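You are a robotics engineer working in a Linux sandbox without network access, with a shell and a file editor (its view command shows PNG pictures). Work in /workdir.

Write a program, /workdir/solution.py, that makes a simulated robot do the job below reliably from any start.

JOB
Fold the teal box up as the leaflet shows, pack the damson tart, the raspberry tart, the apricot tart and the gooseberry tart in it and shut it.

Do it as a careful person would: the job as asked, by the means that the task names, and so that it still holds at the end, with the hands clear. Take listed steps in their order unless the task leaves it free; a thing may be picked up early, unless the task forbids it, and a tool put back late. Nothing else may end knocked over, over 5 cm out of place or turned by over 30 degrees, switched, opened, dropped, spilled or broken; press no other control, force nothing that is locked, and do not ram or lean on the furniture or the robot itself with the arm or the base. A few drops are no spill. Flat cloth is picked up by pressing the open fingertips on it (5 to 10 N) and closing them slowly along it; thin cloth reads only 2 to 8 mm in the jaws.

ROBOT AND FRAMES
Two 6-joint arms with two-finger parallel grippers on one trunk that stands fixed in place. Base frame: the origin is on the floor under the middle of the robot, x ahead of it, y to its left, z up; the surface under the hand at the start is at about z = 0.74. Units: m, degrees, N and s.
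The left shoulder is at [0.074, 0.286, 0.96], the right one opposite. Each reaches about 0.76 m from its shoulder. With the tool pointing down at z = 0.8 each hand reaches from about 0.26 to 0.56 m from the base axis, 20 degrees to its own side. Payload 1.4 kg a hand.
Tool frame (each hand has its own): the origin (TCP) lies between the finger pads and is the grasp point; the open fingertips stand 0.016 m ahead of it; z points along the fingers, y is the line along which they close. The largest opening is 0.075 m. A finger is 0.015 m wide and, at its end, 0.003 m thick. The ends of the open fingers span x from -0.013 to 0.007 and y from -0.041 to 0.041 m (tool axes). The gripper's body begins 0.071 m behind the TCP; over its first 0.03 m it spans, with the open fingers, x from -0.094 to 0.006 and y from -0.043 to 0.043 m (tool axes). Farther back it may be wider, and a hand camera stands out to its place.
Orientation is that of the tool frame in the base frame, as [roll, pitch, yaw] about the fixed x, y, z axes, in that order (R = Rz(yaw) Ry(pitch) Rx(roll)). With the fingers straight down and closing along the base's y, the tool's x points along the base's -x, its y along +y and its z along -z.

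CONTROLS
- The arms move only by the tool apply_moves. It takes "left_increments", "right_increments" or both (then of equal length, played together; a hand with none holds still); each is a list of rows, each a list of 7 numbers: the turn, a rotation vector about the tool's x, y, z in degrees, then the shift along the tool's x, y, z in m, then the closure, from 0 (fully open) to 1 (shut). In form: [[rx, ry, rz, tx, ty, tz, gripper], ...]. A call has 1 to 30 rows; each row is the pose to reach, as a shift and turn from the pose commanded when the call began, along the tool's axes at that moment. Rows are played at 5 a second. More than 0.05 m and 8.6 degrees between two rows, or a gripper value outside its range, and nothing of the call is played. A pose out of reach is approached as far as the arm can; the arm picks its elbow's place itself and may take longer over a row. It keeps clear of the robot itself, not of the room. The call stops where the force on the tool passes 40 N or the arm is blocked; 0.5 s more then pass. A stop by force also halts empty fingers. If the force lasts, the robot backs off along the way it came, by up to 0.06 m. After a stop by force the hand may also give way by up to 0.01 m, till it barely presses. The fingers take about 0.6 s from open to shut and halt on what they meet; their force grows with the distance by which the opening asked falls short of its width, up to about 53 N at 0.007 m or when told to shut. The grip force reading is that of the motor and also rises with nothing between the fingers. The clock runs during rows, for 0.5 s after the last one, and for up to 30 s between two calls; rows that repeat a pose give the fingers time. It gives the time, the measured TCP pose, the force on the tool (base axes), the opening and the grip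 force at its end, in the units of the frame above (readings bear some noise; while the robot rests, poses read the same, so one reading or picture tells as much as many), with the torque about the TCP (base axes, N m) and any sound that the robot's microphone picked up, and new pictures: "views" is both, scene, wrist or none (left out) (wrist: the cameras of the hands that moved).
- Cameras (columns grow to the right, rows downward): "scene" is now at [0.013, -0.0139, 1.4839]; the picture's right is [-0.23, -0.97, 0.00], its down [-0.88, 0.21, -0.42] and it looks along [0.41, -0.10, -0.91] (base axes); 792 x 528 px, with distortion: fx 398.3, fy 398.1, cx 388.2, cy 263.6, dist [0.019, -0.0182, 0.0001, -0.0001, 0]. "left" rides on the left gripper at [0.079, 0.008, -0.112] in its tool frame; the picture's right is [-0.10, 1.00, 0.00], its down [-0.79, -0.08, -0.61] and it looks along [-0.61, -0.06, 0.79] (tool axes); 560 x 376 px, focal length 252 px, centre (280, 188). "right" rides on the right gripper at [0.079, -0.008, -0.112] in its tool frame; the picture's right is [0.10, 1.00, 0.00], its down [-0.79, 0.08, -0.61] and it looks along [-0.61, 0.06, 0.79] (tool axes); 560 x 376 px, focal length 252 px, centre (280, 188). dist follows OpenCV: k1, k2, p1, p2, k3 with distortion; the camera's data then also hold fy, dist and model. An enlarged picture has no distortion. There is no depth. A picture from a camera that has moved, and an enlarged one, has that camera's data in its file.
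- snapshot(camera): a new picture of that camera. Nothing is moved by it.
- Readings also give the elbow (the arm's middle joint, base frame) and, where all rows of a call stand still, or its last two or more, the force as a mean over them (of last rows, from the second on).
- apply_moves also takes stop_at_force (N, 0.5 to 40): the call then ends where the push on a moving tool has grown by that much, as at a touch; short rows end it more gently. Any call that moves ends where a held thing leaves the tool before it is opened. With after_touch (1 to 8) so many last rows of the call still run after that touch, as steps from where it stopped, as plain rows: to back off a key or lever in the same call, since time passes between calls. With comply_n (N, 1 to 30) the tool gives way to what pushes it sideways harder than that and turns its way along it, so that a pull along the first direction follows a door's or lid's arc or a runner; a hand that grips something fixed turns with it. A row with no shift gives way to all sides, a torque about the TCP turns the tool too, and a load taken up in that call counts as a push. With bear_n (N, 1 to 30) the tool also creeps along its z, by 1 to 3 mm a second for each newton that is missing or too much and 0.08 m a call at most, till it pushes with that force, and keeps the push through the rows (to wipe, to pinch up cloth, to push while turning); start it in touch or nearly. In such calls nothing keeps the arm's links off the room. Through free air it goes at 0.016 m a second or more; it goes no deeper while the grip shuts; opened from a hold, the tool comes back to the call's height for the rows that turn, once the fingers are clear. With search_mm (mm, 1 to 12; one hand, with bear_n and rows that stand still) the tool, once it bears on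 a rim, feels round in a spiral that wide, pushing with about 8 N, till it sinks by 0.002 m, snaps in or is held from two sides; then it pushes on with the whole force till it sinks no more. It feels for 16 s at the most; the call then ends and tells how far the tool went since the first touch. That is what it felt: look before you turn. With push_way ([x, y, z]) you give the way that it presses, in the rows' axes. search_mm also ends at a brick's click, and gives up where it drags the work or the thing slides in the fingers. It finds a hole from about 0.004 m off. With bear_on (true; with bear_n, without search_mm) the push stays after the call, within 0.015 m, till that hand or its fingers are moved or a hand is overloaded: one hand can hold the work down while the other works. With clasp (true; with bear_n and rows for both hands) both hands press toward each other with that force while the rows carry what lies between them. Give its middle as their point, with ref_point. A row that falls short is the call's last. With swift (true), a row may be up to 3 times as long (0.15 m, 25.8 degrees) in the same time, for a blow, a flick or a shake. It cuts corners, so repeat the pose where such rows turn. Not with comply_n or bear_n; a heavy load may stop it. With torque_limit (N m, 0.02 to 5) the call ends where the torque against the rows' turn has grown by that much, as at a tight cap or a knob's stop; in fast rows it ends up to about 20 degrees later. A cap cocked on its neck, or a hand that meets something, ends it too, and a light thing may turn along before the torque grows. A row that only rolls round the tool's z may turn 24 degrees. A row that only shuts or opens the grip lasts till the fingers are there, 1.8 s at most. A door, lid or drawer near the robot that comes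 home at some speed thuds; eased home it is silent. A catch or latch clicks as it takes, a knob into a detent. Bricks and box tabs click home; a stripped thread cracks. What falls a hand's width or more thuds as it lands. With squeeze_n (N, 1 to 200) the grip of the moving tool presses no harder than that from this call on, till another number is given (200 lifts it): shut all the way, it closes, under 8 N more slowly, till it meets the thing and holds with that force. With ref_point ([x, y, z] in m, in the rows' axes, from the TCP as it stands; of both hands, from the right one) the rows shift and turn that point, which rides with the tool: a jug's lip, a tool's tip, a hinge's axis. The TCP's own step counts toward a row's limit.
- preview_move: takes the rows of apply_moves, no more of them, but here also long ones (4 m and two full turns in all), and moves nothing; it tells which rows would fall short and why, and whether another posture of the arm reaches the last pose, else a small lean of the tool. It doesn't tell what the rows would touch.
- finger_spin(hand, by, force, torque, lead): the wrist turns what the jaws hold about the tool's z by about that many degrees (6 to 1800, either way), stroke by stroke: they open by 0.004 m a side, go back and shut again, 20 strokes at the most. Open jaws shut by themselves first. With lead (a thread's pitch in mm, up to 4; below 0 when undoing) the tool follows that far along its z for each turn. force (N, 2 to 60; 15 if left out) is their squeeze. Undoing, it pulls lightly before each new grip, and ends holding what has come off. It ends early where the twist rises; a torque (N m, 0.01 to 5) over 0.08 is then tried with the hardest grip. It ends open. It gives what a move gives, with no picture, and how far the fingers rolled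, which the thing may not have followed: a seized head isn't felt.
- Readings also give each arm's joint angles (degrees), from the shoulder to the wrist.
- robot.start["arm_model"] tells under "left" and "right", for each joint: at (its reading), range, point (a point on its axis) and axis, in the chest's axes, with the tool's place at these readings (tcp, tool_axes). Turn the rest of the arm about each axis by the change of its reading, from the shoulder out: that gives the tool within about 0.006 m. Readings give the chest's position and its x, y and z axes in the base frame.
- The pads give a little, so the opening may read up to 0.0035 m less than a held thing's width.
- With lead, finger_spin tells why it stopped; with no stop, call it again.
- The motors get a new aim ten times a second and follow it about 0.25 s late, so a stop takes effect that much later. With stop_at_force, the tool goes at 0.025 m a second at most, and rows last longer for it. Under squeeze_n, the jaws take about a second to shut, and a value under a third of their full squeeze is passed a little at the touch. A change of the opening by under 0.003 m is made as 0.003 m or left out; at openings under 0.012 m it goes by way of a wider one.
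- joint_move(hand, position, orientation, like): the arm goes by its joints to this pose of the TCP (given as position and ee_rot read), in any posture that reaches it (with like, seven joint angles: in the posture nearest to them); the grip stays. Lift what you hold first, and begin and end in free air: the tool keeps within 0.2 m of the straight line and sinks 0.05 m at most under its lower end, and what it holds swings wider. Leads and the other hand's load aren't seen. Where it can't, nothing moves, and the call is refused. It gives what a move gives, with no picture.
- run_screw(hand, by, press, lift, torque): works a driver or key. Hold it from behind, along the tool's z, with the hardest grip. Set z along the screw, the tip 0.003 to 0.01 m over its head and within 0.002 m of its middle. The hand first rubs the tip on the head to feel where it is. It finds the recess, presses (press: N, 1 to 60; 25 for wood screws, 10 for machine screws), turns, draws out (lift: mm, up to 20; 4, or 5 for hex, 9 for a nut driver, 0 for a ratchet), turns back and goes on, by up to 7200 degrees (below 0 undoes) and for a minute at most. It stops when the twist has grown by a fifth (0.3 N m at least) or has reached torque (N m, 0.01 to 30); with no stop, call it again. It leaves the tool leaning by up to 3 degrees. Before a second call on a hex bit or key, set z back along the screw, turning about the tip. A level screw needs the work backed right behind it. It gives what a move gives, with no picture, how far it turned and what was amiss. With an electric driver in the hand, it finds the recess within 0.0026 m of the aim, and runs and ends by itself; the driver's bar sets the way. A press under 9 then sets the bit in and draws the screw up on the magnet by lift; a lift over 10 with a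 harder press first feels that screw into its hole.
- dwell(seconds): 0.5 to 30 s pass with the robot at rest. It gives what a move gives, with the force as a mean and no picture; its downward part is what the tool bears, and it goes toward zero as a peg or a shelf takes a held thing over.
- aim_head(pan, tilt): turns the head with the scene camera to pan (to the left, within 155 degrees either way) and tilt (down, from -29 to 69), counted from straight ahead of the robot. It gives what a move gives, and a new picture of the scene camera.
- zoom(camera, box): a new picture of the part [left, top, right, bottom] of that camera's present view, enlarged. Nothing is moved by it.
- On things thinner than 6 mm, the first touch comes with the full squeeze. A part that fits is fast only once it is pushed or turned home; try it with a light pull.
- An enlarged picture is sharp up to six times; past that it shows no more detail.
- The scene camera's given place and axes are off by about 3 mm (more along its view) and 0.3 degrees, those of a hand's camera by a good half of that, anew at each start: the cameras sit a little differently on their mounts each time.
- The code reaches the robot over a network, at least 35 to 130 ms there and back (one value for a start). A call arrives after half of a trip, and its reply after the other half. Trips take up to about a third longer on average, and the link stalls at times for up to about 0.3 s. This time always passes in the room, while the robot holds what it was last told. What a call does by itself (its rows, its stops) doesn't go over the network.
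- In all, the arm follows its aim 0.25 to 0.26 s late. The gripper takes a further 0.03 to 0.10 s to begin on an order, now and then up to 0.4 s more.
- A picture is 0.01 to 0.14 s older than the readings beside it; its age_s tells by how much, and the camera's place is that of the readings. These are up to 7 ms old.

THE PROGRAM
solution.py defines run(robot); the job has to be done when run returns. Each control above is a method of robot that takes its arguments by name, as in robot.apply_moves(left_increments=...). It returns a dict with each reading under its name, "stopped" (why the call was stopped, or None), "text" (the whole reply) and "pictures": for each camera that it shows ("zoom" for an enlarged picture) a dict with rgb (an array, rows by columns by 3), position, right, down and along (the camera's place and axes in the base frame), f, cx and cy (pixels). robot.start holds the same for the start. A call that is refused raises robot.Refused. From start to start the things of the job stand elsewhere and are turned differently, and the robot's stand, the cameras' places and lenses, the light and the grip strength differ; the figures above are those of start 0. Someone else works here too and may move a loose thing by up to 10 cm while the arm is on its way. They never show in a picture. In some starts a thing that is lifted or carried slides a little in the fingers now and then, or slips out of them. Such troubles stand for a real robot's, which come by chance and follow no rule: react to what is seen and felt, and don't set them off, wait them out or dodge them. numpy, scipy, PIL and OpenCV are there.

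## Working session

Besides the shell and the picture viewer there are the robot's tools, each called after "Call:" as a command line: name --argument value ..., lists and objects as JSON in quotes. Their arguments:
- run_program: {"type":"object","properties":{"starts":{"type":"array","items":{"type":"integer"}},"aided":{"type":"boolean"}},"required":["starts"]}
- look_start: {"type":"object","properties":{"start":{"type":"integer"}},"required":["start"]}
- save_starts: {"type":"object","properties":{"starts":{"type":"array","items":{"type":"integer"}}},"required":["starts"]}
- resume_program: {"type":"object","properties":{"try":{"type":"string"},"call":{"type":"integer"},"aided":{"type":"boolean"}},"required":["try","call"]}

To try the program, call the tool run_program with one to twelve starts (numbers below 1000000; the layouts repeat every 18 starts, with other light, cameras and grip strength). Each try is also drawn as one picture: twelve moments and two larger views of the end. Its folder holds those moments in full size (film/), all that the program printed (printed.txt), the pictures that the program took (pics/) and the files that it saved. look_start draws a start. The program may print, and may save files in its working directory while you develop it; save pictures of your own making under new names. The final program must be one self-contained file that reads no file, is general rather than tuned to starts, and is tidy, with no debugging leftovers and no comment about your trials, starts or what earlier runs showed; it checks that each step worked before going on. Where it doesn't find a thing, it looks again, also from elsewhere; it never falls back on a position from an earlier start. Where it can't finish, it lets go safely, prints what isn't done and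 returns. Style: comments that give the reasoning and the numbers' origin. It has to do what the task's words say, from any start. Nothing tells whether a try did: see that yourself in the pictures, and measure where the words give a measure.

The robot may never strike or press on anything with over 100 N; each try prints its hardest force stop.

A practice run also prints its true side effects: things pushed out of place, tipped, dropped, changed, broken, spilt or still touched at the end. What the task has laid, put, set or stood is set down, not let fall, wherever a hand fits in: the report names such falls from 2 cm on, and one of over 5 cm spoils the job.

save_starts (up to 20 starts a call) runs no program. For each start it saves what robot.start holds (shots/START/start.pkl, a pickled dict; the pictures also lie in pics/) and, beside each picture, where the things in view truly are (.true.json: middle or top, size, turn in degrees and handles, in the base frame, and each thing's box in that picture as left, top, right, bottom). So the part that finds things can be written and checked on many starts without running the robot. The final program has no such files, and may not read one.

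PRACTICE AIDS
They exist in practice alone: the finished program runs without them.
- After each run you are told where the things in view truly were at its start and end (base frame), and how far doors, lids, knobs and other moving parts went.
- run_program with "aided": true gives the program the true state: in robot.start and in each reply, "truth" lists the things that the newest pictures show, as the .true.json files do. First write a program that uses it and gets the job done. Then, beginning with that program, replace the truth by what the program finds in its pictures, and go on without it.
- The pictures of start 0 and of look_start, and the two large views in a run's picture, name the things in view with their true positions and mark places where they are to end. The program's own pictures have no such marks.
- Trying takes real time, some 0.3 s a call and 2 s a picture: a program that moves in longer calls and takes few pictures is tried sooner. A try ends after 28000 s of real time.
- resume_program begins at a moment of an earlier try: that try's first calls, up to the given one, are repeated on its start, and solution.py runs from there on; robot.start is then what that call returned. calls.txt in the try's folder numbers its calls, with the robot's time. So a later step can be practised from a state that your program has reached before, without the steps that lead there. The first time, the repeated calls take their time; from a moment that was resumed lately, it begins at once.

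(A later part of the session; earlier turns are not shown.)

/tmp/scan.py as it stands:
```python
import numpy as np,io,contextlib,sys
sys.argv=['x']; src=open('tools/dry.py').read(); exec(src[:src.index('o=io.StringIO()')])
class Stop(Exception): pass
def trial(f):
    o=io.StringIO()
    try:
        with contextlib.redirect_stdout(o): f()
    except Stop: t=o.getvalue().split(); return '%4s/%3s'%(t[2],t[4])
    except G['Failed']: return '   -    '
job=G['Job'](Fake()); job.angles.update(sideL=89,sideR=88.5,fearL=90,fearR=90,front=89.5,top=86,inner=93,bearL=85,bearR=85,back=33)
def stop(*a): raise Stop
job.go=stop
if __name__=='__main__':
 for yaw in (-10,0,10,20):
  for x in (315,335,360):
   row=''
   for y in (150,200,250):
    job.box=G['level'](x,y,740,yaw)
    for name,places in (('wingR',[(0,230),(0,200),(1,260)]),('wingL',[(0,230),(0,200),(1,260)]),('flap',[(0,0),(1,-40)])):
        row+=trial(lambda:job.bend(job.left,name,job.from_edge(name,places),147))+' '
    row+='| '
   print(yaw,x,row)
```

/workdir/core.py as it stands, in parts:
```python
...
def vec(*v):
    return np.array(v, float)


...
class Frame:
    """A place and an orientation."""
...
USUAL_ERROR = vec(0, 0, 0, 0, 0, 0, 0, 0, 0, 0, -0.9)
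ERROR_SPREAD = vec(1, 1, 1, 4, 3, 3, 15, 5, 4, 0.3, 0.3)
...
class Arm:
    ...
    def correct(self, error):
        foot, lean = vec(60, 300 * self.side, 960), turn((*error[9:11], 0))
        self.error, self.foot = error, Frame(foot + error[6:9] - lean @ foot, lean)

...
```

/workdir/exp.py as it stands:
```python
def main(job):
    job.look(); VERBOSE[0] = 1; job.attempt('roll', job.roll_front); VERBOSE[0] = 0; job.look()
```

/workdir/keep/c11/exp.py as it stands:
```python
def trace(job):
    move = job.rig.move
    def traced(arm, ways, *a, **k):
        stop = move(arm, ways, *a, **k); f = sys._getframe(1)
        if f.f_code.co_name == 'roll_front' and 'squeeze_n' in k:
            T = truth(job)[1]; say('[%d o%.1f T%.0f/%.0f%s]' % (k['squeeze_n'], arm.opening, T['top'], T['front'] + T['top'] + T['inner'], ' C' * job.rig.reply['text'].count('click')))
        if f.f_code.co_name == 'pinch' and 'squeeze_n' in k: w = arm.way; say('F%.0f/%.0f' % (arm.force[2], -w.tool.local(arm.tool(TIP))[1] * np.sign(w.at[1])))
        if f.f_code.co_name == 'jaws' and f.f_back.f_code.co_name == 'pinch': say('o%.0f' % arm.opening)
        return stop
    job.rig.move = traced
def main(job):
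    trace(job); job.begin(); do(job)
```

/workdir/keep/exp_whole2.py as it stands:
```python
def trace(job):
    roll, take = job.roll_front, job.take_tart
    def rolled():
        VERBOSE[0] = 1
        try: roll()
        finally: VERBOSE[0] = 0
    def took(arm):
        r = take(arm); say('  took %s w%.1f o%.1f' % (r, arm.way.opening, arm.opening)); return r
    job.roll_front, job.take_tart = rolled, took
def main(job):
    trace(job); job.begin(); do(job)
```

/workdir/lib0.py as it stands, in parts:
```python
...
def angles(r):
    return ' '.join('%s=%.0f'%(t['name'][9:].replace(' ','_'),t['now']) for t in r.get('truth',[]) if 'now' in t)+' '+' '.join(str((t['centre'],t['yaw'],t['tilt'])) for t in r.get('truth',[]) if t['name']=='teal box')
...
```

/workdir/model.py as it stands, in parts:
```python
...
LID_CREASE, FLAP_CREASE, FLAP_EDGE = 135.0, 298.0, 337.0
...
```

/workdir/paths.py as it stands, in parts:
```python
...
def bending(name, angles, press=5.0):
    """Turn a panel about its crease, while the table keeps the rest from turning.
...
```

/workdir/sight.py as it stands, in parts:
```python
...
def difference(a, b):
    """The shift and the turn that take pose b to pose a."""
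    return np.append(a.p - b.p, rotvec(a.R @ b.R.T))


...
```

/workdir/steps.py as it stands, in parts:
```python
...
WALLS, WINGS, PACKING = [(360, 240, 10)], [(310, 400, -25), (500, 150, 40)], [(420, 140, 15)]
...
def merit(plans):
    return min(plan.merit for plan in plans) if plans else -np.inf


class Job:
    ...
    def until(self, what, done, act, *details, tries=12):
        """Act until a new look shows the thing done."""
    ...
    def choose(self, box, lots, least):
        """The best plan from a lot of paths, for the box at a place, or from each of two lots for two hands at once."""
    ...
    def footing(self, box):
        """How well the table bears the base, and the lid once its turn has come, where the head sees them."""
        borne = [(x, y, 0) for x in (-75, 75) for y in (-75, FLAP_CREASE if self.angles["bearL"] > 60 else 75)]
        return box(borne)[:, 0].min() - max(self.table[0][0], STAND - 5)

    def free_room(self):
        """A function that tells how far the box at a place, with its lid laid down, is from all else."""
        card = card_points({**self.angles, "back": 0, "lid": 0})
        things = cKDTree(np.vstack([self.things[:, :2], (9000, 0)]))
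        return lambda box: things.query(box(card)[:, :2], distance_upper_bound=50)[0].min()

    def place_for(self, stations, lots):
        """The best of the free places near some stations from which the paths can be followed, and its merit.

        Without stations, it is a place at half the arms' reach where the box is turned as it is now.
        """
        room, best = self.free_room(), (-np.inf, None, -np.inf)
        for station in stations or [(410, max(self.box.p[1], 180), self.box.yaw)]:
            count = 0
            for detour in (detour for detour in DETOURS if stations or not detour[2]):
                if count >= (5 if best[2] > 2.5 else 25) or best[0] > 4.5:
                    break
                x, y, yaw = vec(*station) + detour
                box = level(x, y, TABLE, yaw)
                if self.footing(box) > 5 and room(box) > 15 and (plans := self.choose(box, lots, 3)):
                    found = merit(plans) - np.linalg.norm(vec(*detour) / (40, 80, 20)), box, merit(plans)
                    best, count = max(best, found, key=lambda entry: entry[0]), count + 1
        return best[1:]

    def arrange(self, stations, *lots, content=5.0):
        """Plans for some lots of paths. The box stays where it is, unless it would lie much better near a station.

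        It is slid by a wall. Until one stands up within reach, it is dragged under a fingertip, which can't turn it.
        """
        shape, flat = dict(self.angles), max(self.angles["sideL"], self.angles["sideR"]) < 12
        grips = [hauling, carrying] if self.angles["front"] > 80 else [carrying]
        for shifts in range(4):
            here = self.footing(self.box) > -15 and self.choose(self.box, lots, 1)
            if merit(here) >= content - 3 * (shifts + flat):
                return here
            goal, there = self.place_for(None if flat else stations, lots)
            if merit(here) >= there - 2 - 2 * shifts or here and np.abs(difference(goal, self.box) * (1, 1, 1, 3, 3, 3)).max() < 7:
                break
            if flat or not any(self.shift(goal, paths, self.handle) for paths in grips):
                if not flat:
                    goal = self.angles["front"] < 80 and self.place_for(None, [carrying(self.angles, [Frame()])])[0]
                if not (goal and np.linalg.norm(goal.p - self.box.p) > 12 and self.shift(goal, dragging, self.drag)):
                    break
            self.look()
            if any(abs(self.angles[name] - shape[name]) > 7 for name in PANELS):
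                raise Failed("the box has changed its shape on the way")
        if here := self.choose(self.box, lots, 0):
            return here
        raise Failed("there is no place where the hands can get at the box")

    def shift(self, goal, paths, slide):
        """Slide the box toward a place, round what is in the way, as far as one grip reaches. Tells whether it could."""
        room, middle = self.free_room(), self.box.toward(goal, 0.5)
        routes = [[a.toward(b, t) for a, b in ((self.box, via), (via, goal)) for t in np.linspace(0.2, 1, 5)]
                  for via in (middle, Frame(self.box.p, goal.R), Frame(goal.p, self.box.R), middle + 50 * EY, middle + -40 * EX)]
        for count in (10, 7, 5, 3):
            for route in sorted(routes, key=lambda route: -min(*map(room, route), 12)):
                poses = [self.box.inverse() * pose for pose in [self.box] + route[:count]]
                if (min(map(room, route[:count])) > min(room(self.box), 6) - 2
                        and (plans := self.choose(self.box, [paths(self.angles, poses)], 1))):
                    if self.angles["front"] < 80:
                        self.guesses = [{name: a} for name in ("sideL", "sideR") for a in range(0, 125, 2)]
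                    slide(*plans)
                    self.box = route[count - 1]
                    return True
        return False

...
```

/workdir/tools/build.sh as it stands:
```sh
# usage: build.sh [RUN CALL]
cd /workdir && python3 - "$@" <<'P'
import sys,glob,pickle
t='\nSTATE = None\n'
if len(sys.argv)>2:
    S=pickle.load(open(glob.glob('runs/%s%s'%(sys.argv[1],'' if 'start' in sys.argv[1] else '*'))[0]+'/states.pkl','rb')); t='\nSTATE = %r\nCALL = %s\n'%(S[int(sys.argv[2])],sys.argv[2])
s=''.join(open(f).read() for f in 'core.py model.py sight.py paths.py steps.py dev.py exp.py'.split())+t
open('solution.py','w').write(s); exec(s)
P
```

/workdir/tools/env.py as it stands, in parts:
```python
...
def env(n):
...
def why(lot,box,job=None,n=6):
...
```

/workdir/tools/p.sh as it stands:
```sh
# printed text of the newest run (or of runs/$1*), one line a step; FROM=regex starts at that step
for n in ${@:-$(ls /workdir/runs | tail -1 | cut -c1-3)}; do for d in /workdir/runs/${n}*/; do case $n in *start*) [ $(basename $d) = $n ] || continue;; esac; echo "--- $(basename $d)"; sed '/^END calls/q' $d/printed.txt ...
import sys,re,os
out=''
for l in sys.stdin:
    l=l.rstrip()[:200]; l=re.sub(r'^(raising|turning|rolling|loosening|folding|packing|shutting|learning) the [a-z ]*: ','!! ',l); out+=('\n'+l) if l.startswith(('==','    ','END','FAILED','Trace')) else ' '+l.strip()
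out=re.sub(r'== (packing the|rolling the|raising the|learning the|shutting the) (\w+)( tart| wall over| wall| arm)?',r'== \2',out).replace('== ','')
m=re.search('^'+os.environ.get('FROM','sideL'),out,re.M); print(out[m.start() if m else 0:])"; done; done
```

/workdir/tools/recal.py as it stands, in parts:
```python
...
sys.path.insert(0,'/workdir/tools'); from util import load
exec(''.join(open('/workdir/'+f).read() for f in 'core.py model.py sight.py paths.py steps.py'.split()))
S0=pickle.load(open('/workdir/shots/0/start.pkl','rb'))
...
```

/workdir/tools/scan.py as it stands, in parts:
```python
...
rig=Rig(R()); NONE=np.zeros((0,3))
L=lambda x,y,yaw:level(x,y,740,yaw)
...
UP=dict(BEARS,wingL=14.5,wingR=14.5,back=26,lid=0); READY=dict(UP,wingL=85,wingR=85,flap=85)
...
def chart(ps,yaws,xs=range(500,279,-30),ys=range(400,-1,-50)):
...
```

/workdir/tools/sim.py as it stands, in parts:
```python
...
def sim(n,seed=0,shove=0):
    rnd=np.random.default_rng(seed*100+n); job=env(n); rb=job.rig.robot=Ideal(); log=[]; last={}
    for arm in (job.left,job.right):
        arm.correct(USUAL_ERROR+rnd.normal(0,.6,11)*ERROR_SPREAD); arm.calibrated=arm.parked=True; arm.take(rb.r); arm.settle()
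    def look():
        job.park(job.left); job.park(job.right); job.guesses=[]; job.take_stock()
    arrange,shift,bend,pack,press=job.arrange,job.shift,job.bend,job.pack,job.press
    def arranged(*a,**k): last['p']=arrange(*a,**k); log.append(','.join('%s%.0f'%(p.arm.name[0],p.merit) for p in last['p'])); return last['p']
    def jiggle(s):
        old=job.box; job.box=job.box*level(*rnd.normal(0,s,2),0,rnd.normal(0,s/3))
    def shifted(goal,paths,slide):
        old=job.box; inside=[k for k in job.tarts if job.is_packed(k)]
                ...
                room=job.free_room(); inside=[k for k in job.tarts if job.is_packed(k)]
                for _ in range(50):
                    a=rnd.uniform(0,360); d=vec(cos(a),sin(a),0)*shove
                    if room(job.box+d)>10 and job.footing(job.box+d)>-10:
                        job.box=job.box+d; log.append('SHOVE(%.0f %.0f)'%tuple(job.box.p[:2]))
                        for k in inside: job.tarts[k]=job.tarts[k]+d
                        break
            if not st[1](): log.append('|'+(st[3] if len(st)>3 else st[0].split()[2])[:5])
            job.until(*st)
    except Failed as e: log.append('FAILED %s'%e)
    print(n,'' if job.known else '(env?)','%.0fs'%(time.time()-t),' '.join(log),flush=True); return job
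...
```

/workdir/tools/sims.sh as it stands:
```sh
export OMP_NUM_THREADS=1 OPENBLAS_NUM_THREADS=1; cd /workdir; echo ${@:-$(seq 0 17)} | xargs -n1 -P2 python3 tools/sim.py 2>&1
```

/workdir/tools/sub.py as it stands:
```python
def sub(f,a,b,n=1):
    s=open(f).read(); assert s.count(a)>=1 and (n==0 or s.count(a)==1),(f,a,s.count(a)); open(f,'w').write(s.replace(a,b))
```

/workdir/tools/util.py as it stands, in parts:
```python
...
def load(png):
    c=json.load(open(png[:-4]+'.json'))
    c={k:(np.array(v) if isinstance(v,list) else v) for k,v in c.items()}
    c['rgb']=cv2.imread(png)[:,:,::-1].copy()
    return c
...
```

```bash
cd /workdir && cat > /tmp/d.py <<'E'
exec(open('/workdir/tools/env.py').read())
job=env(3); rnd=np.random.default_rng(3); job.left.correct(USUAL_ERROR+rnd.normal(0,.6,11)*ERROR_SPREAD)
for back,lid,w in ((25,-3,14),(26,0,15),(30,3,14),(30,3,17),(25,-3,17)):
    job.angles=dict(UP,back=back,lid=lid,wingR=w); job.box=L(360,240,5)
    lot=bending('wingR',job.angles); t=time.time(); g,m=job.place_for(WINGS,[lot]); print(back,lid,w,len(lot.paths),g and (g.p[:2],g.yaw),m,time.time()-t)
    why(lot,L(310,400,-25),job,2)
E
export OMP_NUM_THREADS=1 OPENBLAS_NUM_THREADS=1; timeout 500 python3 /tmp/d.py
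```

```text
25 -3 14 85 (array([570., 150.]), np.float64(59.99999999999999)) 1.2741062734630102 2.6406407356262207
12.7 6.7 left joint 15.7 0 [-11.  61.  58.  61. 140.  54.] clear 12.7 14 fore 60.4
12.7 7.8 left joint 12.8 8 [-28.  65.  52.  54. 109.  34.] clear 12.7 14 fore 59.9
26 0 15 80 (array([360., 380.]), np.float64(-10.0)) -0.07168113996035608 3.451038122177124
10.2 6.0 left joint 12.9 8 [-28.  65.  52.  53. 109.  34.] clear 10.2 14 fore 59.9
10.2 6.7 left joint 18.3 0 [-10.  59.  63.  57. 143.  56.] clear 10.2 14 fore 60.4
30 3 14 80 (array([350., 380.]), np.float64(0.0)) 0.7679444173719441 9.993513584136963
7.7 6.4 left joint 10.5 0 [ -7.  69.  47.  76. 152.  70.] clear 7.7 14 fore 56.3
7.7 6.3 left joint 13.1 8 [-28.  66.  52.  53. 109.  34.] clear 7.7 14 fore 59.9
30 3 17 80 (array([360., 340.]), np.float64(-10.0)) 1.5729834134420875 9.739682674407959
7.7 6.1 left joint 10.5 0 [ -6.  69.  47.  76. 152.  70.] clear 7.7 14 fore 56.3
7.7 6.1 left joint 13.1 8 [-28.  66.  52.  53. 109.  34.] clear 7.7 14 fore 59.9
25 -3 17 85 (array([570., 150.]), np.float64(59.99999999999999)) 1.2741062734630102 2.5689761638641357
12.7 6.4 left joint 15.6 0 [-11.  61.  57.  61. 140.  54.] clear 12.7 14 fore 60.4
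12.7 6.7 left joint 12.8 8 [-28.  65.  52.  54. 109.  34.] clear 12.7 14 fore 59.9
```

```bash
cd /workdir && python3 - <<'E'
exec(open('tools/sub.py').read())
sub('steps.py','''    def place_for(self, stations, lots):
        """The best of the free places near some stations from which the paths can be followed, and its merit.

        Without stations, it is a place at half the arms' reach where the box is turned as it is now.
        """
        room, best = self.free_room(), (-np.inf, None, -np.inf)
''','''    def grips(self):
        """The kinds of paths by which the box can be slid by a wall."""
        return [hauling, carrying] if self.angles["front"] > 80 else [carrying]

    def place_for(self, stations, lots):
        """The best of the free places near some stations from which the paths can be followed, and its merit.

        A hand has to reach a wall there, too. Without stations, it is a place at half the arms' reach where the box
        is turned as it is now.
        """
        room, best = self.free_room(), (-np.inf, None, -np.inf)
        holds = [paths(self.angles, [Frame()]) for paths in self.grips() if stations]
''')
sub('steps.py','''                if self.footing(box) > 5 and room(box) > 15 and (plans := self.choose(box, lots, 3)):
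''','''                if (self.footing(box) > 5 and room(box) > 15 and (plans := self.choose(box, lots, 3))
                        and (not holds or any(self.choose(box, [hold], 1.5) for hold in holds))):
''')
sub('steps.py','''        grips = [hauling, carrying] if self.angles["front"] > 80 else [carrying]
        for shifts''','''        for shifts''')
sub('steps.py','for paths in grips):','for paths in self.grips()):')
sub('steps.py','''                if (min(map(room, route[:count])) > min(room(self.box), 6) - 2
''','''                if (np.abs(difference(poses[-1], Frame())).max() > 1 and min(map(room, route[:count])) > min(room(self.box), 6) - 2
''')
s=open('steps.py').read().replace('[hold], 1.5) for hold in holds','[lot], 1.5) for lot in holds'); open('steps.py','w').write(s)
sub('tools/sim.py',"arm.correct(USUAL_ERROR+rnd.normal(0,.6,11)*ERROR_SPREAD)","arm.correct(vec(*pickle.load(open('/workdir/tools/errors.pkl','rb'))[(n+5*seed)%18,arm.name])+rnd.normal(0,.1,11)*ERROR_SPREAD)")
sub('tools/sim.py',"job.until(*st)","job.until(*st,tries=5)")
E
(ulimit -v 1800000; timeout 570 sh tools/sims.sh > /tmp/s0.txt); awk '{print $1,$2,$NF, gsub(/[>~]/,""), gsub(/NO/,"")}' /tmp/s0.txt | tr '\n' ';'; grep -E '^(3|6|16) ' /tmp/s0.txt | cut -c1-500
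```

```text
1 14s r7,l8 6 0;2 12s r7,l8 5 0;0 29s r7,l8 10 0;4 35s r7,l8 8 1;5 14s r7,l8 5 0;3 64s r7,l8 11 3;6 17s r8,l8 6 1;8 16s r8,l8 6 0;7 22s r7,l8 8 0;10 21s r7,l8 8 0;9 24s r7,l8 6 1;12 16s r7,l7 6 0;11 20s r8,l8 8 1;14 13s r8,l8 6 0;13 18s r7,l8 6 0;15 18s r8,l7 7 0;16 16s r7,l8 7 0;17 13s r8,l8 5 0;3  64s |sideL ~(437 296 -12) l8 l8 >(359 239 10) l5 |sideR l8 >(382 200 44) l5 l6 |fearL >(362 241 10) l8 |fearR >(361 241 5) l6 |front l8,r4 l8 |bearR r6,l6 |bearL r6,l8 |wingL l8 |wingR l8 |back l6 |wingR >(449 201 80) >(461 185 80) NO >(582 150 81) l5 |wingL NO >(561 153 50) l6 |flap l8 |damso NO >(428 139 15) r-3 |raspb >(430 121 14) r1 |apric r1 |goose r1 |lid r7,l8
6  17s |sideL l7 NO ~(395 220 -36) l6 l7 |sideR l8 >(342 220 20) l3 l7 |fearL >(360 241 11) l8 |fearR >(358 241 6) l5 |front l8,r4 l8 |bearR r6,l6 |bearL r6,l8 |wingL l7 |wingR l8 |back l6 |wingR l3 |wingL >(310 399 -26) l6 |flap >(418 140 14) l6 |damso r2 |raspb r2 |apric r2 |goose r2 |lid r8,l8
16  16s |sideL l8 >(400 240 20) l6 l7 |sideR l8 >(343 198 20) l2 l7 |fearL >(360 240 10) l8 |fearR >(362 260 5) l5 |front l8,r4 l8 |bearR r6,l6 |bearL r6,l8 |wingL l8 |wingR l8 |back >(359 243 4) l6 |wingR l3 |wingL >(310 400 -25) l6 |flap >(422 142 15) l6 |damso r0 |raspb r2 |apric r2 |goose r2 |lid r7,l8
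```

```bash
cd /workdir && FROM=back sh tools/p.sh 108_start111 | grep -E '^(wing|flap|back)' | cut -c1-300; cat > /tmp/d.py <<'E'
exec(open('/workdir/tools/env.py').read())
print([ (n,round(env(n).edge)) for n in range(18)])
job=env(3); E=pickle.load(open('tools/errors.pkl','rb')); job.left.correct(vec(*E[3,'left'])); rig.left.correct(vec(*E[3,'left']))
print(job.signs[0].min(0), job.signs[0].max(0), job.boards[0].min(0), job.boards[0].max(0))
for back,lid,w in ((26,0,15),):
    job.angles=dict(UP,back=back,lid=lid,wingR=w); job.box=L(360,240,5)
    lot=bending('wingR',job.angles); chart([lot],(-25,-10,10,40,60),range(540,299,-30),range(450,99,-50))
E
export OMP_NUM_THREADS=1 OPENBLAS_NUM_THREADS=1; timeout 500 python3 /tmp/d.py
```

```text
back raise_back l6 #483 s97 (367 262 4) back=28(31)
wingR ->(580 150 80) STOP #490 row 20 (left hand): the held thing left the tool o9.4/0.0 g26.8/0.1 !! the left hand lost its hold #500 s94! (432 238 80) back=31 ->(360 380 -10) #513 s98 (361 378 -9) back=28(31) bend l2 #527 s97 (356 377 -6) bend l1 #541 s97 (356 377 -6) wingR=86
wingL ->(550 150 50) #555 s94 (494 219 33) ->(550 150 50) #570 s99 (555 148 49) bend l5 #586 s97 (556 151 49) wingL=86
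flap bend l7 #601 s97 (554 149 49) flap=70
[(0, 124), (1, 216), (2, 220), (3, 268), (4, 152), (5, 168), (6, 176), (7, 243), (8, 216), (9, 104), (10, 132), (11, 172), (12, 224), (13, 216), (14, 224), (15, 176), (16, 60), (17, 212)]
[748.  96. 740.] [856. 568. 740.] [ 391.7 -208.2  740. ] [621.3  30.2 740. ]
     yaw -25                  | yaw -10                  | yaw 10                   | yaw 40                   | yaw 60                  
540    .  .  .  .  .  .  .  . |   .  .  .  .  .  .  .  . |   .  .  .  .  .  .  .  . |   .  .  .  .  .  .  . -7 |   .  .  .  .  . -3  1  1
510    .  .  .  .  .  .  .  . |   .  .  .  .  .  .  .  . |   .  .  .  .  .  .  .  . |   .  .  .  .  .  .  .  . |   .  .  .  . -4  0  0  2
480    .  .  .  .  .  .  .  . |   .  .  .  .  .  .  .  . |   .  .  .  .  .  .  .  . |   .  .  .  .  .  .  .  . |   .  .  .  .  .  .  .  .
450    .  .  .  .  .  .  .  . |   .  .  .  .  .  .  .  . |   .  .  .  .  .  .  .  . |   .  .  .  .  .  .  .  . |   .  .  .  .  .  .  .  .
420    .  .  .  .  .  .  .  . |   .  .  .  .  .  .  .  . |   .  .  .  .  .  .  .  . |   .  .  .  .  .  .  .  . |   .  .  .  .  .  .  .  .
390    . -3 -4 -4 -4  .  .  . |   . -4 -4 -6  .  .  .  . |   .  .  .  .  .  .  . -7 |   .  .  .  .  .  .  .  . |   .  .  .  .  .  .  .  .
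360   -3 -3  0  1  1 -4  .  . |  -4  0  1  1 -6  .  .  . |  -4 -4  .  .  .  .  .  . |   .  .  .  .  .  .  .  . |   .  .  .  .  .  .  .  .
330    2  2  2  1  1  1  .  . |   0  1  1  2  1  0  .  . |   0  1  1  1  0  .  .  . |   . -1  .  .  .  .  .  . |   .  .  .  .  .  .  .  .
300    2  3  2  2  3  3  0  . |   2  2  3  3  3  3  0 -5 |   1  2  3  3  2  .  .  . |   0  1  .  .  .  .  .  . |   .  .  .  .  .  .  .  .
```

```bash
cd /workdir && python3 - <<'E'
exec(open('tools/sub.py').read())
sub('steps.py','''        """How well the table bears the base, and the lid once its turn has come, where the head sees them."""
        borne = [(x, y, 0) for x in (-75, 75) for y in (-75, FLAP_CREASE if self.angles["bearL"] > 60 else 75)]
''','''        """How well the table bears the base, and the lid once its turn has come, where the head sees them."""
        near = -55 if self.angles["back"] > 20 and self.angles["wingR"] < 81 else -75  # the far wing is bent on the far side
        borne = [(x, y, 0) for x in (near, 75) for y in (-75, FLAP_CREASE if self.angles["bearL"] > 60 else 75)]
''')
sub('steps.py','for station in stations or [(410, max(self.box.p[1], 180), self.box.yaw)]:','for rank, station in enumerate(stations or [(410, max(self.box.p[1], 180), self.box.yaw)]):')
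sub('steps.py','found = merit(plans) - np.linalg','found = merit(plans) - 2 * rank - np.linalg')
E
grep -n "STAND" sight.py | head -3; (ulimit -v 1800000; timeout 570 sh tools/sims.sh 3 7 1 12; SEED=1 timeout 300 sh tools/sims.sh 3 7;  SEED=2 timeout 200 sh tools/sims.sh 3 7) | sed 's/|sideL.*|back//' | cut -c1-300
```

```text
315:STAND = 197.0  # the robot's stand hides the table up to here from the head
341:        hidden = view.project([(x, y, TABLE) for x, y in ((0, -600), (STAND, -600), (STAND, 600), (0, 600))])
7  21s  l4 |wingR >(330 401 -24) l3 |wingL >(445 210 21) >(501 132 40) l3 |flap l7 |damso >(420 120 14) r3 |raspb r3 |apric r3 |goose r3 |lid r7,l8
1  15s  l4 |wingR >(310 399 -25) l4 |wingL l6 |flap >(421 141 15) l6 |damso r1 |raspb r2 |apric r2 |goose r2 |lid r7,l8
3  48s  l6 |wingR >(347 360 -15) l2 |wingL >(497 213 31) >(541 169 43) >(561 153 46) l2 |flap l8 |damso l-2 |raspb l-2 |apric l0 |goose l0 |lid NO >(418 139 10) r8,l7
12  20s  l2 |wingR >(310 401 -20) l3 |wingL >(339 378 -46) l4 |flap >(420 202 15) l6 |damso r-0 |raspb r1 |apric l3 |goose l6 |lid r7,l7
3  19s  l4 |wingR >(360 382 -31) l2 |wingL >(381 399 -60) l4 |flap >(423 140 10) l6 |damso r0 |raspb r0 |apric r0 |goose r2 |lid r8,l7
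7  21s  l5 |wingR >(330 397 -20) l3 |wingL >(448 211 21) >(501 130 40) l3 |flap l8 |damso r-2 |raspb r-2 |apric r1 |goose r1 |lid >(421 139 15) r8,l8
7  17s  >(361 259 5) l5 |wingR >(329 399 -25) l3 |wingL l4 |flap >(419 140 15) l6 |damso r2 |raspb r2 |apric r2 |goose r3 |lid r8,l8
3  37s  l6 |wingR >(330 401 -1) l3 |wingL >(540 170 44) l5 |flap l7 |damso >(430 116 14) r2 |raspb r2 |apric r2 |goose r2 |lid r8,l8
```

```bash
cd /workdir && cp keep/exp_whole2.py exp.py && sh tools/build.sh
```

```text
(no output)
```

Call:
run_program --starts '[114,109,116,124,129,126,128,130,131,135,137,138]' --aided true

```text
start 114: the program ran to its end; ended at 1652 s after 627 calls; force stops 1, the hardest at 40 N; side effects: none; picture: runs/116_start114/film.png
truly, at the start (base frame, m): teal box middle [0.347, 0.221, 0.741], turned -36.0 degrees; damson tart middle [0.572, -0.27, 0.761], turned 91.0 degrees; teal box inside top [0.348, 0.222, 0.743], turned -36.0 degrees; raspberry tart middle [0.57, -0.186, 0.761], turned 114.0 degrees; apricot tart middle [0.482, -0.272, 0.761], turned 137.0 degrees; gooseberry tart middle [0.48, -0.188, 0.761], turned 160.0 degrees; teal box front wall middle [0.282, 0.132, 0.741], turned to -0.0 degrees (shut 90.0, open 0.0); teal box right front ear middle [0.366, 0.068, 0.741], turned to -0.0 degrees (shut 90.0, open 0.0); teal box wall top middle [0.265, 0.109, 0.741], turned to -0.0 degrees (shut 90.0, open 0.0); teal box inner wall middle [0.249, 0.088, 0.741], turned to 0.0 degrees (shut 90.0, open 0.0); teal box right side middle [0.432, 0.158, 0.741], turned to 0.0 degrees (shut 90.0, open 0.0); teal box left front ear middle [0.195, 0.193, 0.741], turned to -0.0 degrees (shut 90.0, open 0.0); teal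 box left side middle [0.262, 0.283, 0.741], turned to 0.0 degrees (shut 90.0, open 0.0); teal box back wall middle [0.413, 0.31, 0.741], turned to -0.0 degrees (shut 90.0, open 0.0); teal box right back ear middle [0.497, 0.247, 0.741], turned to 0.0 degrees (shut 90.0, open 0.0); teal box left back ear middle [0.327, 0.372, 0.741], turned to 0.0 degrees (shut 90.0, open 0.0)
truly, at the end (base frame, m): teal box middle [0.294, 0.385, 0.741], turned -45.0 degrees; damson tart middle [0.572, -0.27, 0.761], turned 91.0 degrees; teal box inside top [0.296, 0.386, 0.743], turned -45.0 degrees; raspberry tart middle [0.57, -0.186, 0.761], turned 114.0 degrees; apricot tart middle [0.482, -0.272, 0.761], turned 137.0 degrees; gooseberry tart middle [0.48, -0.188, 0.761], turned 160.0 degrees; teal box left lid wing middle [0.372, 0.596, 0.805], turned to 13.5 degrees (shut 90.0, open 0.0); teal box left side middle [0.237, 0.443, 0.766], turned to 89.2 degrees (shut 90.0, open 0.0); teal box left back ear middle [0.316, 0.483, 0.766], turned to 87.2 degrees (shut 90.0, open 0.0); teal box lid middle [0.439, 0.527, 0.799], turned to -1.3 degrees (shut 90.0, open 0.0); teal box back wall middle [0.371, 0.461, 0.753], turned to 27.3 degrees (shut 90.0, open 0.0); teal box lid flap middle [0.503, 0.591, 0.844], turned to 1.3 degrees (shut 90.0, open 0.0); teal box wall top middle [0.235, 0.326, 0.79], turned to 87.1 degrees (shut 90.0, open 0.0); teal box inner wall middle [0.238, 0.329, 0.766], turned to 92.0 degrees (shut 90.0, open 0.0); teal box front wall middle [0.233, 0.324, 0.766], turned to 89.4 degrees (shut 90.0, open 0.0); teal box right back ear middle [0.393, 0.405, 0.766], turned to 87.7 degrees (shut 90.0, open 0.0)
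truly, parts that move: teal box front wall turns from 90 (shut) to 0 (open) degrees: -0 at the start, -0 to 90.9 on the way, 89.4 at the end; teal box right front ear turns from 90 (shut) to 0 (open) degrees: -0 at the start, -0.4 to 147 on the way, 89.6 at the end; teal box wall top turns from 90 (shut) to 0 (open) degrees: -0 at the start, -0 to 96.8 on the way, 87.1 at the end; teal box inner wall turns from 90 (shut) to 0 (open) degrees: 0 at the start, 0 to 105.2 on the way, 92 at the end; teal box right side turns from 90 (shut) to 0 (open) degrees: 0 at the start, 0 to 133.6 on the way, 89.6 at the end; teal box left front ear turns from 90 (shut) to 0 (open) degrees: -0 at the start, -0.9 to 148.6 on the way, 89.6 at the end; teal box left side turns from 90 (shut) to 0 (open) degrees: 0 at the start, 0 to 132.8 on the way, 89.2 at the end; teal box back wall turns from 90 (shut) to 0 (open) degrees: -0 at the start, -0.5 to 78.2 on the way, 27.3 at the end











































































































































































































































































































































































































































































































































































































































































































































































































































































































































































































































































































































































































































































































































































































































































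


















































































































































































































































































































































































































































































































































































































































































































































































































































































































































































































































































FAILED folding the wings and the flap

start 109: the program ran to its end; ended at 1478 s after 614 calls; force stops 0; side effects: none; picture: runs/116_start109/film.png
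truly, at the start (base frame, m): teal box middle [0.476, 0.154, 0.741], turned -13.0 degrees; damson tart middle [0.311, -0.085, 0.761], turned -101.0 degrees; teal box inside top [0.476, 0.156, 0.743], turned -13.0 degrees; raspberry tart middle [0.295, -0.167, 0.761], turned -78.0 degrees; apricot tart middle [0.4, -0.103, 0.761], turned -55.0 degrees; gooseberry tart middle [0.383, -0.185, 0.761], turned -32.0 degrees; teal box left front ear middle [0.348, 0.067, 0.741], turned to -0.0 degrees (shut 90.0, open 0.0); teal box left side middle [0.373, 0.177, 0.741], turned to 0.0 degrees (shut 90.0, open 0.0); cooling board middle [0.347, -0.135, 0.746], turned -101.0 degrees; teal box front wall middle [0.451, 0.046, 0.741], turned to -0.0 degrees (shut 90.0, open 0.0); teal box wall top middle [0.445, 0.019, 0.741], turned to -0.0 degrees (shut 90.0, open 0.0); teal box inner wall middle [0.44, -0.007, 0.741], turned to 0.0 degrees (shut 90.0, open 0.0); teal box left back ear middle [0.397, 0.285, 0.741], turned to 0.0 degrees (shut 90.0, open 0.0); teal box back wall middle [0.5, 0.262, 0.741], turned to -0.0 degrees (shut 90.0, open 0.0); teal box right front ear middle [0.554, 0.021, 0.741], turned to -0.0 degrees (shut 90.0, open 0.0); teal box right side middle [0.579, 0.131, 0.741], turned to 0.0 degrees (shut 90.0, open 0.0)
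truly, at the end (base frame, m): teal box middle [0.427, 0.136, 0.741], turned 14.0 degrees; damson tart middle [0.452, 0.179, 0.752], turned -146.0 degrees; teal box inside top [0.426, 0.137, 0.743], turned 14.0 degrees; raspberry tart middle [0.469, 0.11, 0.752], turned -139.0 degrees; apricot tart middle [0.385, 0.162, 0.752], turned -26.0 degrees; gooseberry tart middle [0.4, 0.094, 0.752], turned -49.0 degrees
truly, parts that move: teal box left front ear turns from 90 (shut) to 0 (open) degrees: -0 at the start, -0.2 to 149.6 on the way, 89.6 at the end; teal box left side turns from 90 (shut) to 0 (open) degrees: 0 at the start, 0 to 132 on the way, 89.6 at the end; teal box front wall turns from 90 (shut) to 0 (open) degrees: -0 at the start, -0 to 91 on the way, 89.4 at the end; teal box wall top turns from 90 (shut) to 0 (open) degrees: -0 at the start, -0 to 97 on the way, 86.3 at the end; teal box inner wall turns from 90 (shut) to 0 (open) degrees: 0 at the start, 0 to 106.3 on the way, 92.9 at the end; teal box left back ear turns from 90 (shut) to 0 (open) degrees: 0 at the start, -0.6 to 149.2 on the way, 89.4 at the end; teal box back wall turns from 90 (shut) to 0 (open) degrees: -0 at the start, -1 to 90.5 on the way, 87.4 at the end; teal box right front ear turns from 90 (shut) to 0 (open) degrees: -0 at the start, -0 to 147.5 on the way, 89.6 at the end






































































































































































































































































































































































































































































































































































































































































































































































































































































































































































































































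
















































































































































































































































































































































































































































































































































































































































































































































































































































































































































































































































































































































































































































































































































































































































































































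#614 s96 (425 139 14) back=87 lid=92 flap=90

start 116: the program ran to its end; ended at 1640 s after 688 calls; force stops 0; side effects: none; picture: runs/116_start116/film.png
truly, at the start (base frame, m): teal box middle [0.388, 0.035, 0.741], turned -2.0 degrees; damson tart middle [0.526, -0.325, 0.761], turned -32.0 degrees; teal box inside top [0.388, 0.037, 0.743], turned -2.0 degrees; raspberry tart middle [0.598, -0.369, 0.761], turned -9.0 degrees; apricot tart middle [0.574, -0.248, 0.761], turned 14.0 degrees; gooseberry tart middle [0.645, -0.293, 0.761], turned 37.0 degrees; teal box left side middle [0.282, 0.039, 0.741], turned to 0.0 degrees (shut 90.0, open 0.0); teal box left back ear middle [0.286, 0.149, 0.741], turned to 0.0 degrees (shut 90.0, open 0.0); teal box left front ear middle [0.278, -0.074, 0.741], turned to -0.0 degrees (shut 90.0, open 0.0); teal box back wall middle [0.391, 0.146, 0.741], turned to -0.0 degrees (shut 90.0, open 0.0); teal box front wall middle [0.384, -0.076, 0.741], turned to -0.0 degrees (shut 90.0, open 0.0); teal box wall top middle [0.383, -0.103, 0.741], turned to -0.0 degrees (shut 90.0, open 0.0); teal box left lid wing middle [0.3, 0.258, 0.741], turned to 0.0 degrees (shut 90.0, open 0.0); teal box inner wall middle [0.382, -0.13, 0.741], turned to 0.0 degrees (shut 90.0, open 0.0); teal box right side middle [0.493, 0.031, 0.741], turned to 0.0 degrees (shut 90.0, open 0.0); teal box lid middle [0.395, 0.251, 0.741], turned to 0.0 degrees (shut 90.0, open 0.0)
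truly, at the end (base frame, m): teal box middle [0.423, 0.135, 0.741], turned 14.0 degrees; damson tart middle [0.451, 0.181, 0.752], turned -18.0 degrees; teal box inside top [0.422, 0.137, 0.743], turned 14.0 degrees; raspberry tart middle [0.38, 0.161, 0.752], turned 5.0 degrees
truly, parts that move: teal box left side turns from 90 (shut) to 0 (open) degrees: 0 at the start, 0 to 132 on the way, 89.3 at the end; teal box left back ear turns from 90 (shut) to 0 (open) degrees: 0 at the start, -0.3 to 149.6 on the way, 89.4 at the end; teal box left front ear turns from 90 (shut) to 0 (open) degrees: -0 at the start, -1.4 to 148 on the way, 89.6 at the end; teal box back wall turns from 90 (shut) to 0 (open) degrees: -0 at the start, -0.8 to 90.5 on the way, 87.4 at the end; teal box front wall turns from 90 (shut) to 0 (open) degrees: -0 at the start, -0 to 91.2 on the way, 89.4 at the end; teal box wall top turns from 90 (shut) to 0 (open) degrees: -0 at the start, -0 to 97.3 on the way, 86.9 at the end; teal box left lid wing turns from 90 (shut) to 0 (open) degrees: 0 at the start, 0 to 147.6 on the way, 87.8 at the end; teal box inner wall turns from 90 (shut) to 0 (open) degrees: 0 at the start, 0 to 105.9 on the way, 92.2 at the end













































































































































































































































































































































































































































































































































































































































































































































































































































































































































































































































































































































































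









































































































































































































































































































































































































































































































































































































































































































































































































































































































































































































































































































































































































































































































































































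#688 s95 (424 136 15) back=86 lid=93 flap=90

start 124: the program ran to its end; ended at 1568 s after 645 calls; force stops 0; side effects: none; picture: runs/116_start124/film.png
truly, at the start (base frame, m): teal box middle [0.35, 0.087, 0.741], turned 52.0 degrees; damson tart middle [0.505, -0.209, 0.761], turned 157.0 degrees; teal box inside top [0.349, 0.088, 0.743], turned 52.0 degrees; raspberry tart middle [0.427, -0.176, 0.761], turned -180.0 degrees; apricot tart middle [0.47, -0.292, 0.761], turned -157.0 degrees; gooseberry tart middle [0.392, -0.259, 0.761], turned -134.0 degrees; teal box left side middle [0.285, 0.003, 0.741], turned to 0.0 degrees (shut 90.0, open 0.0); teal box left back ear middle [0.198, 0.07, 0.741], turned to 0.0 degrees (shut 90.0, open 0.0); teal box back wall middle [0.262, 0.154, 0.741], turned to -0.0 degrees (shut 90.0, open 0.0); teal box left front ear middle [0.375, -0.066, 0.741], turned to -0.0 degrees (shut 90.0, open 0.0); teal box front wall middle [0.438, 0.019, 0.741], turned to -0.0 degrees (shut 90.0, open 0.0); teal box right side middle [0.415, 0.17, 0.741], turned to -0.0 degrees (shut 90.0, open 0.0); teal box wall top middle [0.459, 0.002, 0.741], turned to 0.0 degrees (shut 90.0, open 0.0); teal box right back ear middle [0.327, 0.237, 0.741], turned to 0.0 degrees (shut 90.0, open 0.0); teal box lid middle [0.179, 0.219, 0.741], turned to -0.0 degrees (shut 90.0, open 0.0); teal box inner wall middle [0.481, -0.014, 0.741], turned to 0.0 degrees (shut 90.0, open 0.0)
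truly, at the end (base frame, m): teal box middle [0.422, 0.14, 0.741], turned 14.0 degrees; teal box inside top [0.422, 0.141, 0.743], turned 14.0 degrees; raspberry tart middle [0.465, 0.114, 0.752], turned 165.0 degrees; apricot tart middle [0.377, 0.166, 0.752], turned -142.0 degrees; gooseberry tart middle [0.397, 0.094, 0.752], turned -29.0 degrees
truly, parts that move: teal box left side turns from 90 (shut) to 0 (open) degrees: 0 at the start, 0 to 133.2 on the way, 89.8 at the end; teal box left back ear turns from 90 (shut) to 0 (open) degrees: 0 at the start, -0.2 to 150.1 on the way, 89.4 at the end; teal box back wall turns from 90 (shut) to 0 (open) degrees: -0 at the start, -0.5 to 90.5 on the way, 87.5 at the end; teal box left front ear turns from 90 (shut) to 0 (open) degrees: -0 at the start, -1.4 to 147.9 on the way, 89.6 at the end; teal box front wall turns from 90 (shut) to 0 (open) degrees: -0 at the start, -0 to 91 on the way, 89.4 at the end; teal box right side turns from 90 (shut) to 0 (open) degrees: -0 at the start, -0 to 132.7 on the way, 90.1 at the end; teal box wall top turns from 90 (shut) to 0 (open) degrees: 0 at the start, 0 to 96.4 on the way, 87.5 at the end; teal box right back ear turns from 90 (shut) to 0 (open) degrees: 0 at the start, -0.2 to 150.4 on the way, 89.4 at the end































































































































































































































































































































































































































































































































































































































































































































































































































































































































































































































































































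























































































































































































































































































































































































































































































































































































































































































































































































































































































































































































































































































































































































































































































































































































































































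#645 s95 (421 141 14) back=87 lid=93 flap=90

start 129: the program ran to its end; ended at 1718 s after 705 calls; force stops 0; side effects: none; picture: runs/116_start129/film.png
truly, at the start (base frame, m): teal box middle [0.518, 0.296, 0.741], turned -12.0 degrees; damson tart middle [0.489, -0.148, 0.761], turned 27.0 degrees; teal box inside top [0.518, 0.298, 0.743], turned -12.0 degrees; raspberry tart middle [0.564, -0.11, 0.761], turned 50.0 degrees; apricot tart middle [0.449, -0.068, 0.761], turned 73.0 degrees; gooseberry tart middle [0.524, -0.03, 0.761], turned 96.0 degrees; teal box left front ear middle [0.391, 0.209, 0.741], turned to -0.0 degrees (shut 90.0, open 0.0); teal box left side middle [0.415, 0.318, 0.741], turned to 0.0 degrees (shut 90.0, open 0.0); teal box wall top middle [0.489, 0.161, 0.741], turned to -0.0 degrees (shut 90.0, open 0.0); teal box front wall middle [0.495, 0.188, 0.741], turned to -0.0 degrees (shut 90.0, open 0.0); teal box inner wall middle [0.483, 0.135, 0.741], turned to 0.0 degrees (shut 90.0, open 0.0); teal box left back ear middle [0.438, 0.426, 0.741], turned to 0.0 degrees (shut 90.0, open 0.0); teal box right front ear middle [0.598, 0.164, 0.741], turned to -0.0 degrees (shut 90.0, open 0.0); teal box back wall middle [0.541, 0.404, 0.741], turned to -0.0 degrees (shut 90.0, open 0.0); teal box right side middle [0.621, 0.274, 0.741], turned to 0.0 degrees (shut 90.0, open 0.0); cooling board middle [0.507, -0.089, 0.746], turned 27.0 degrees
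truly, at the end (base frame, m): teal box middle [0.438, 0.103, 0.741], turned 15.0 degrees; damson tart middle [0.461, 0.146, 0.752], turned 42.0 degrees; teal box inside top [0.437, 0.105, 0.743], turned 15.0 degrees; raspberry tart middle [0.479, 0.082, 0.752], turned 34.0 degrees; apricot tart middle [0.391, 0.127, 0.752], turned 88.0 degrees; gooseberry tart middle [0.415, 0.057, 0.752], turned -160.0 degrees
truly, parts that move: teal box left front ear turns from 90 (shut) to 0 (open) degrees: -0 at the start, -0.4 to 148.1 on the way, 89.6 at the end; teal box left side turns from 90 (shut) to 0 (open) degrees: 0 at the start, 0 to 132.9 on the way, 89.6 at the end; teal box wall top turns from 90 (shut) to 0 (open) degrees: -0 at the start, -0 to 96.8 on the way, 86.1 at the end; teal box front wall turns from 90 (shut) to 0 (open) degrees: -0 at the start, -0 to 91 on the way, 89.4 at the end; teal box inner wall turns from 90 (shut) to 0 (open) degrees: 0 at the start, 0 to 105.6 on the way, 93 at the end; teal box left back ear turns from 90 (shut) to 0 (open) degrees: 0 at the start, -0.2 to 149.5 on the way, 89.4 at the end; teal box right front ear turns from 90 (shut) to 0 (open) degrees: -0 at the start, -0 to 147 on the way, 89.6 at the end; teal box back wall turns from 90 (shut) to 0 (open) degrees: -0 at the start, -1.7 to 90.5 on the way, 87.5 at the end





































































































































































































































































































































































































































































































































































































































































































































































































































































































































































































































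

















































































































































































































































































































































































































































































































































































































































































































































































































































































































































































































































































































































































































































































































































































































































































































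#705 s96 (435 101 15) back=89 lid=95 flap=92

start 126: the program ran to its end; ended at 1549 s after 611 calls; force stops 0; side effects: none; picture: runs/116_start126/film.png
truly, at the start (base frame, m): teal box middle [0.368, 0.126, 0.741], turned 37.0 degrees; damson tart middle [0.396, -0.217, 0.761], turned -147.0 degrees; teal box inside top [0.367, 0.127, 0.743], turned 37.0 degrees; raspberry tart middle [0.326, -0.263, 0.761], turned -124.0 degrees; apricot tart middle [0.445, -0.292, 0.761], turned -101.0 degrees; gooseberry tart middle [0.375, -0.338, 0.761], turned -78.0 degrees; teal box left side middle [0.284, 0.063, 0.741], turned to 0.0 degrees (shut 90.0, open 0.0); teal box left front ear middle [0.351, -0.027, 0.741], turned to -0.0 degrees (shut 90.0, open 0.0); cooling board middle [0.385, -0.278, 0.746], turned -147.0 degrees; teal box left back ear middle [0.218, 0.151, 0.741], turned to 0.0 degrees (shut 90.0, open 0.0); teal box front wall middle [0.435, 0.037, 0.741], turned to -0.0 degrees (shut 90.0, open 0.0); teal box wall top middle [0.451, 0.015, 0.741], turned to -0.0 degrees (shut 90.0, open 0.0); teal box inner wall middle [0.467, -0.006, 0.741], turned to 0.0 degrees (shut 90.0, open 0.0); teal box back wall middle [0.302, 0.215, 0.741], turned to -0.0 degrees (shut 90.0, open 0.0); teal box right side middle [0.453, 0.189, 0.741], turned to 0.0 degrees (shut 90.0, open 0.0); teal box left lid wing middle [0.16, 0.244, 0.741], turned to 0.0 degrees (shut 90.0, open 0.0)
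truly, at the end (base frame, m): teal box middle [0.417, 0.146, 0.741], turned 15.0 degrees; damson tart middle [0.442, 0.188, 0.752], turned -146.0 degrees; teal box inside top [0.416, 0.147, 0.743], turned 15.0 degrees; raspberry tart middle [0.459, 0.12, 0.752], turned -169.0 degrees; apricot tart middle [0.374, 0.17, 0.752], turned -71.0 degrees; gooseberry tart middle [0.392, 0.101, 0.752], turned 27.0 degrees
truly, parts that move: teal box left side turns from 90 (shut) to 0 (open) degrees: 0 at the start, 0 to 132.5 on the way, 89.7 at the end; teal box left front ear turns from 90 (shut) to 0 (open) degrees: -0 at the start, -0.5 to 148.9 on the way, 89.6 at the end; teal box left back ear turns from 90 (shut) to 0 (open) degrees: 0 at the start, 0 to 149.8 on the way, 89.4 at the end; teal box front wall turns from 90 (shut) to 0 (open) degrees: -0 at the start, -0.1 to 90.9 on the way, 89.4 at the end; teal box wall top turns from 90 (shut) to 0 (open) degrees: -0 at the start, -0 to 96.4 on the way, 86.5 at the end; teal box inner wall turns from 90 (shut) to 0 (open) degrees: 0 at the start, 0 to 106.4 on the way, 92.6 at the end; teal box back wall turns from 90 (shut) to 0 (open) degrees: -0 at the start, -0.3 to 90.5 on the way, 87.5 at the end; teal box right side turns from 90 (shut) to 0 (open) degrees: 0 at the start, 0 to 132.7 on the way, 89.6 at the end






































































































































































































































































































































































































































































































































































































































































































































































































































































































































































































































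
















































































































































































































































































































































































































































































































































































































































































































































































































































































































































































































































































































































































































































































































































































































































































































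#611 s94 (423 143 15) back=87 lid=93 flap=90

start 128: the program ran to its end; ended at 1567 s after 638 calls; force stops 0; side effects: none; picture: runs/116_start128/film.png
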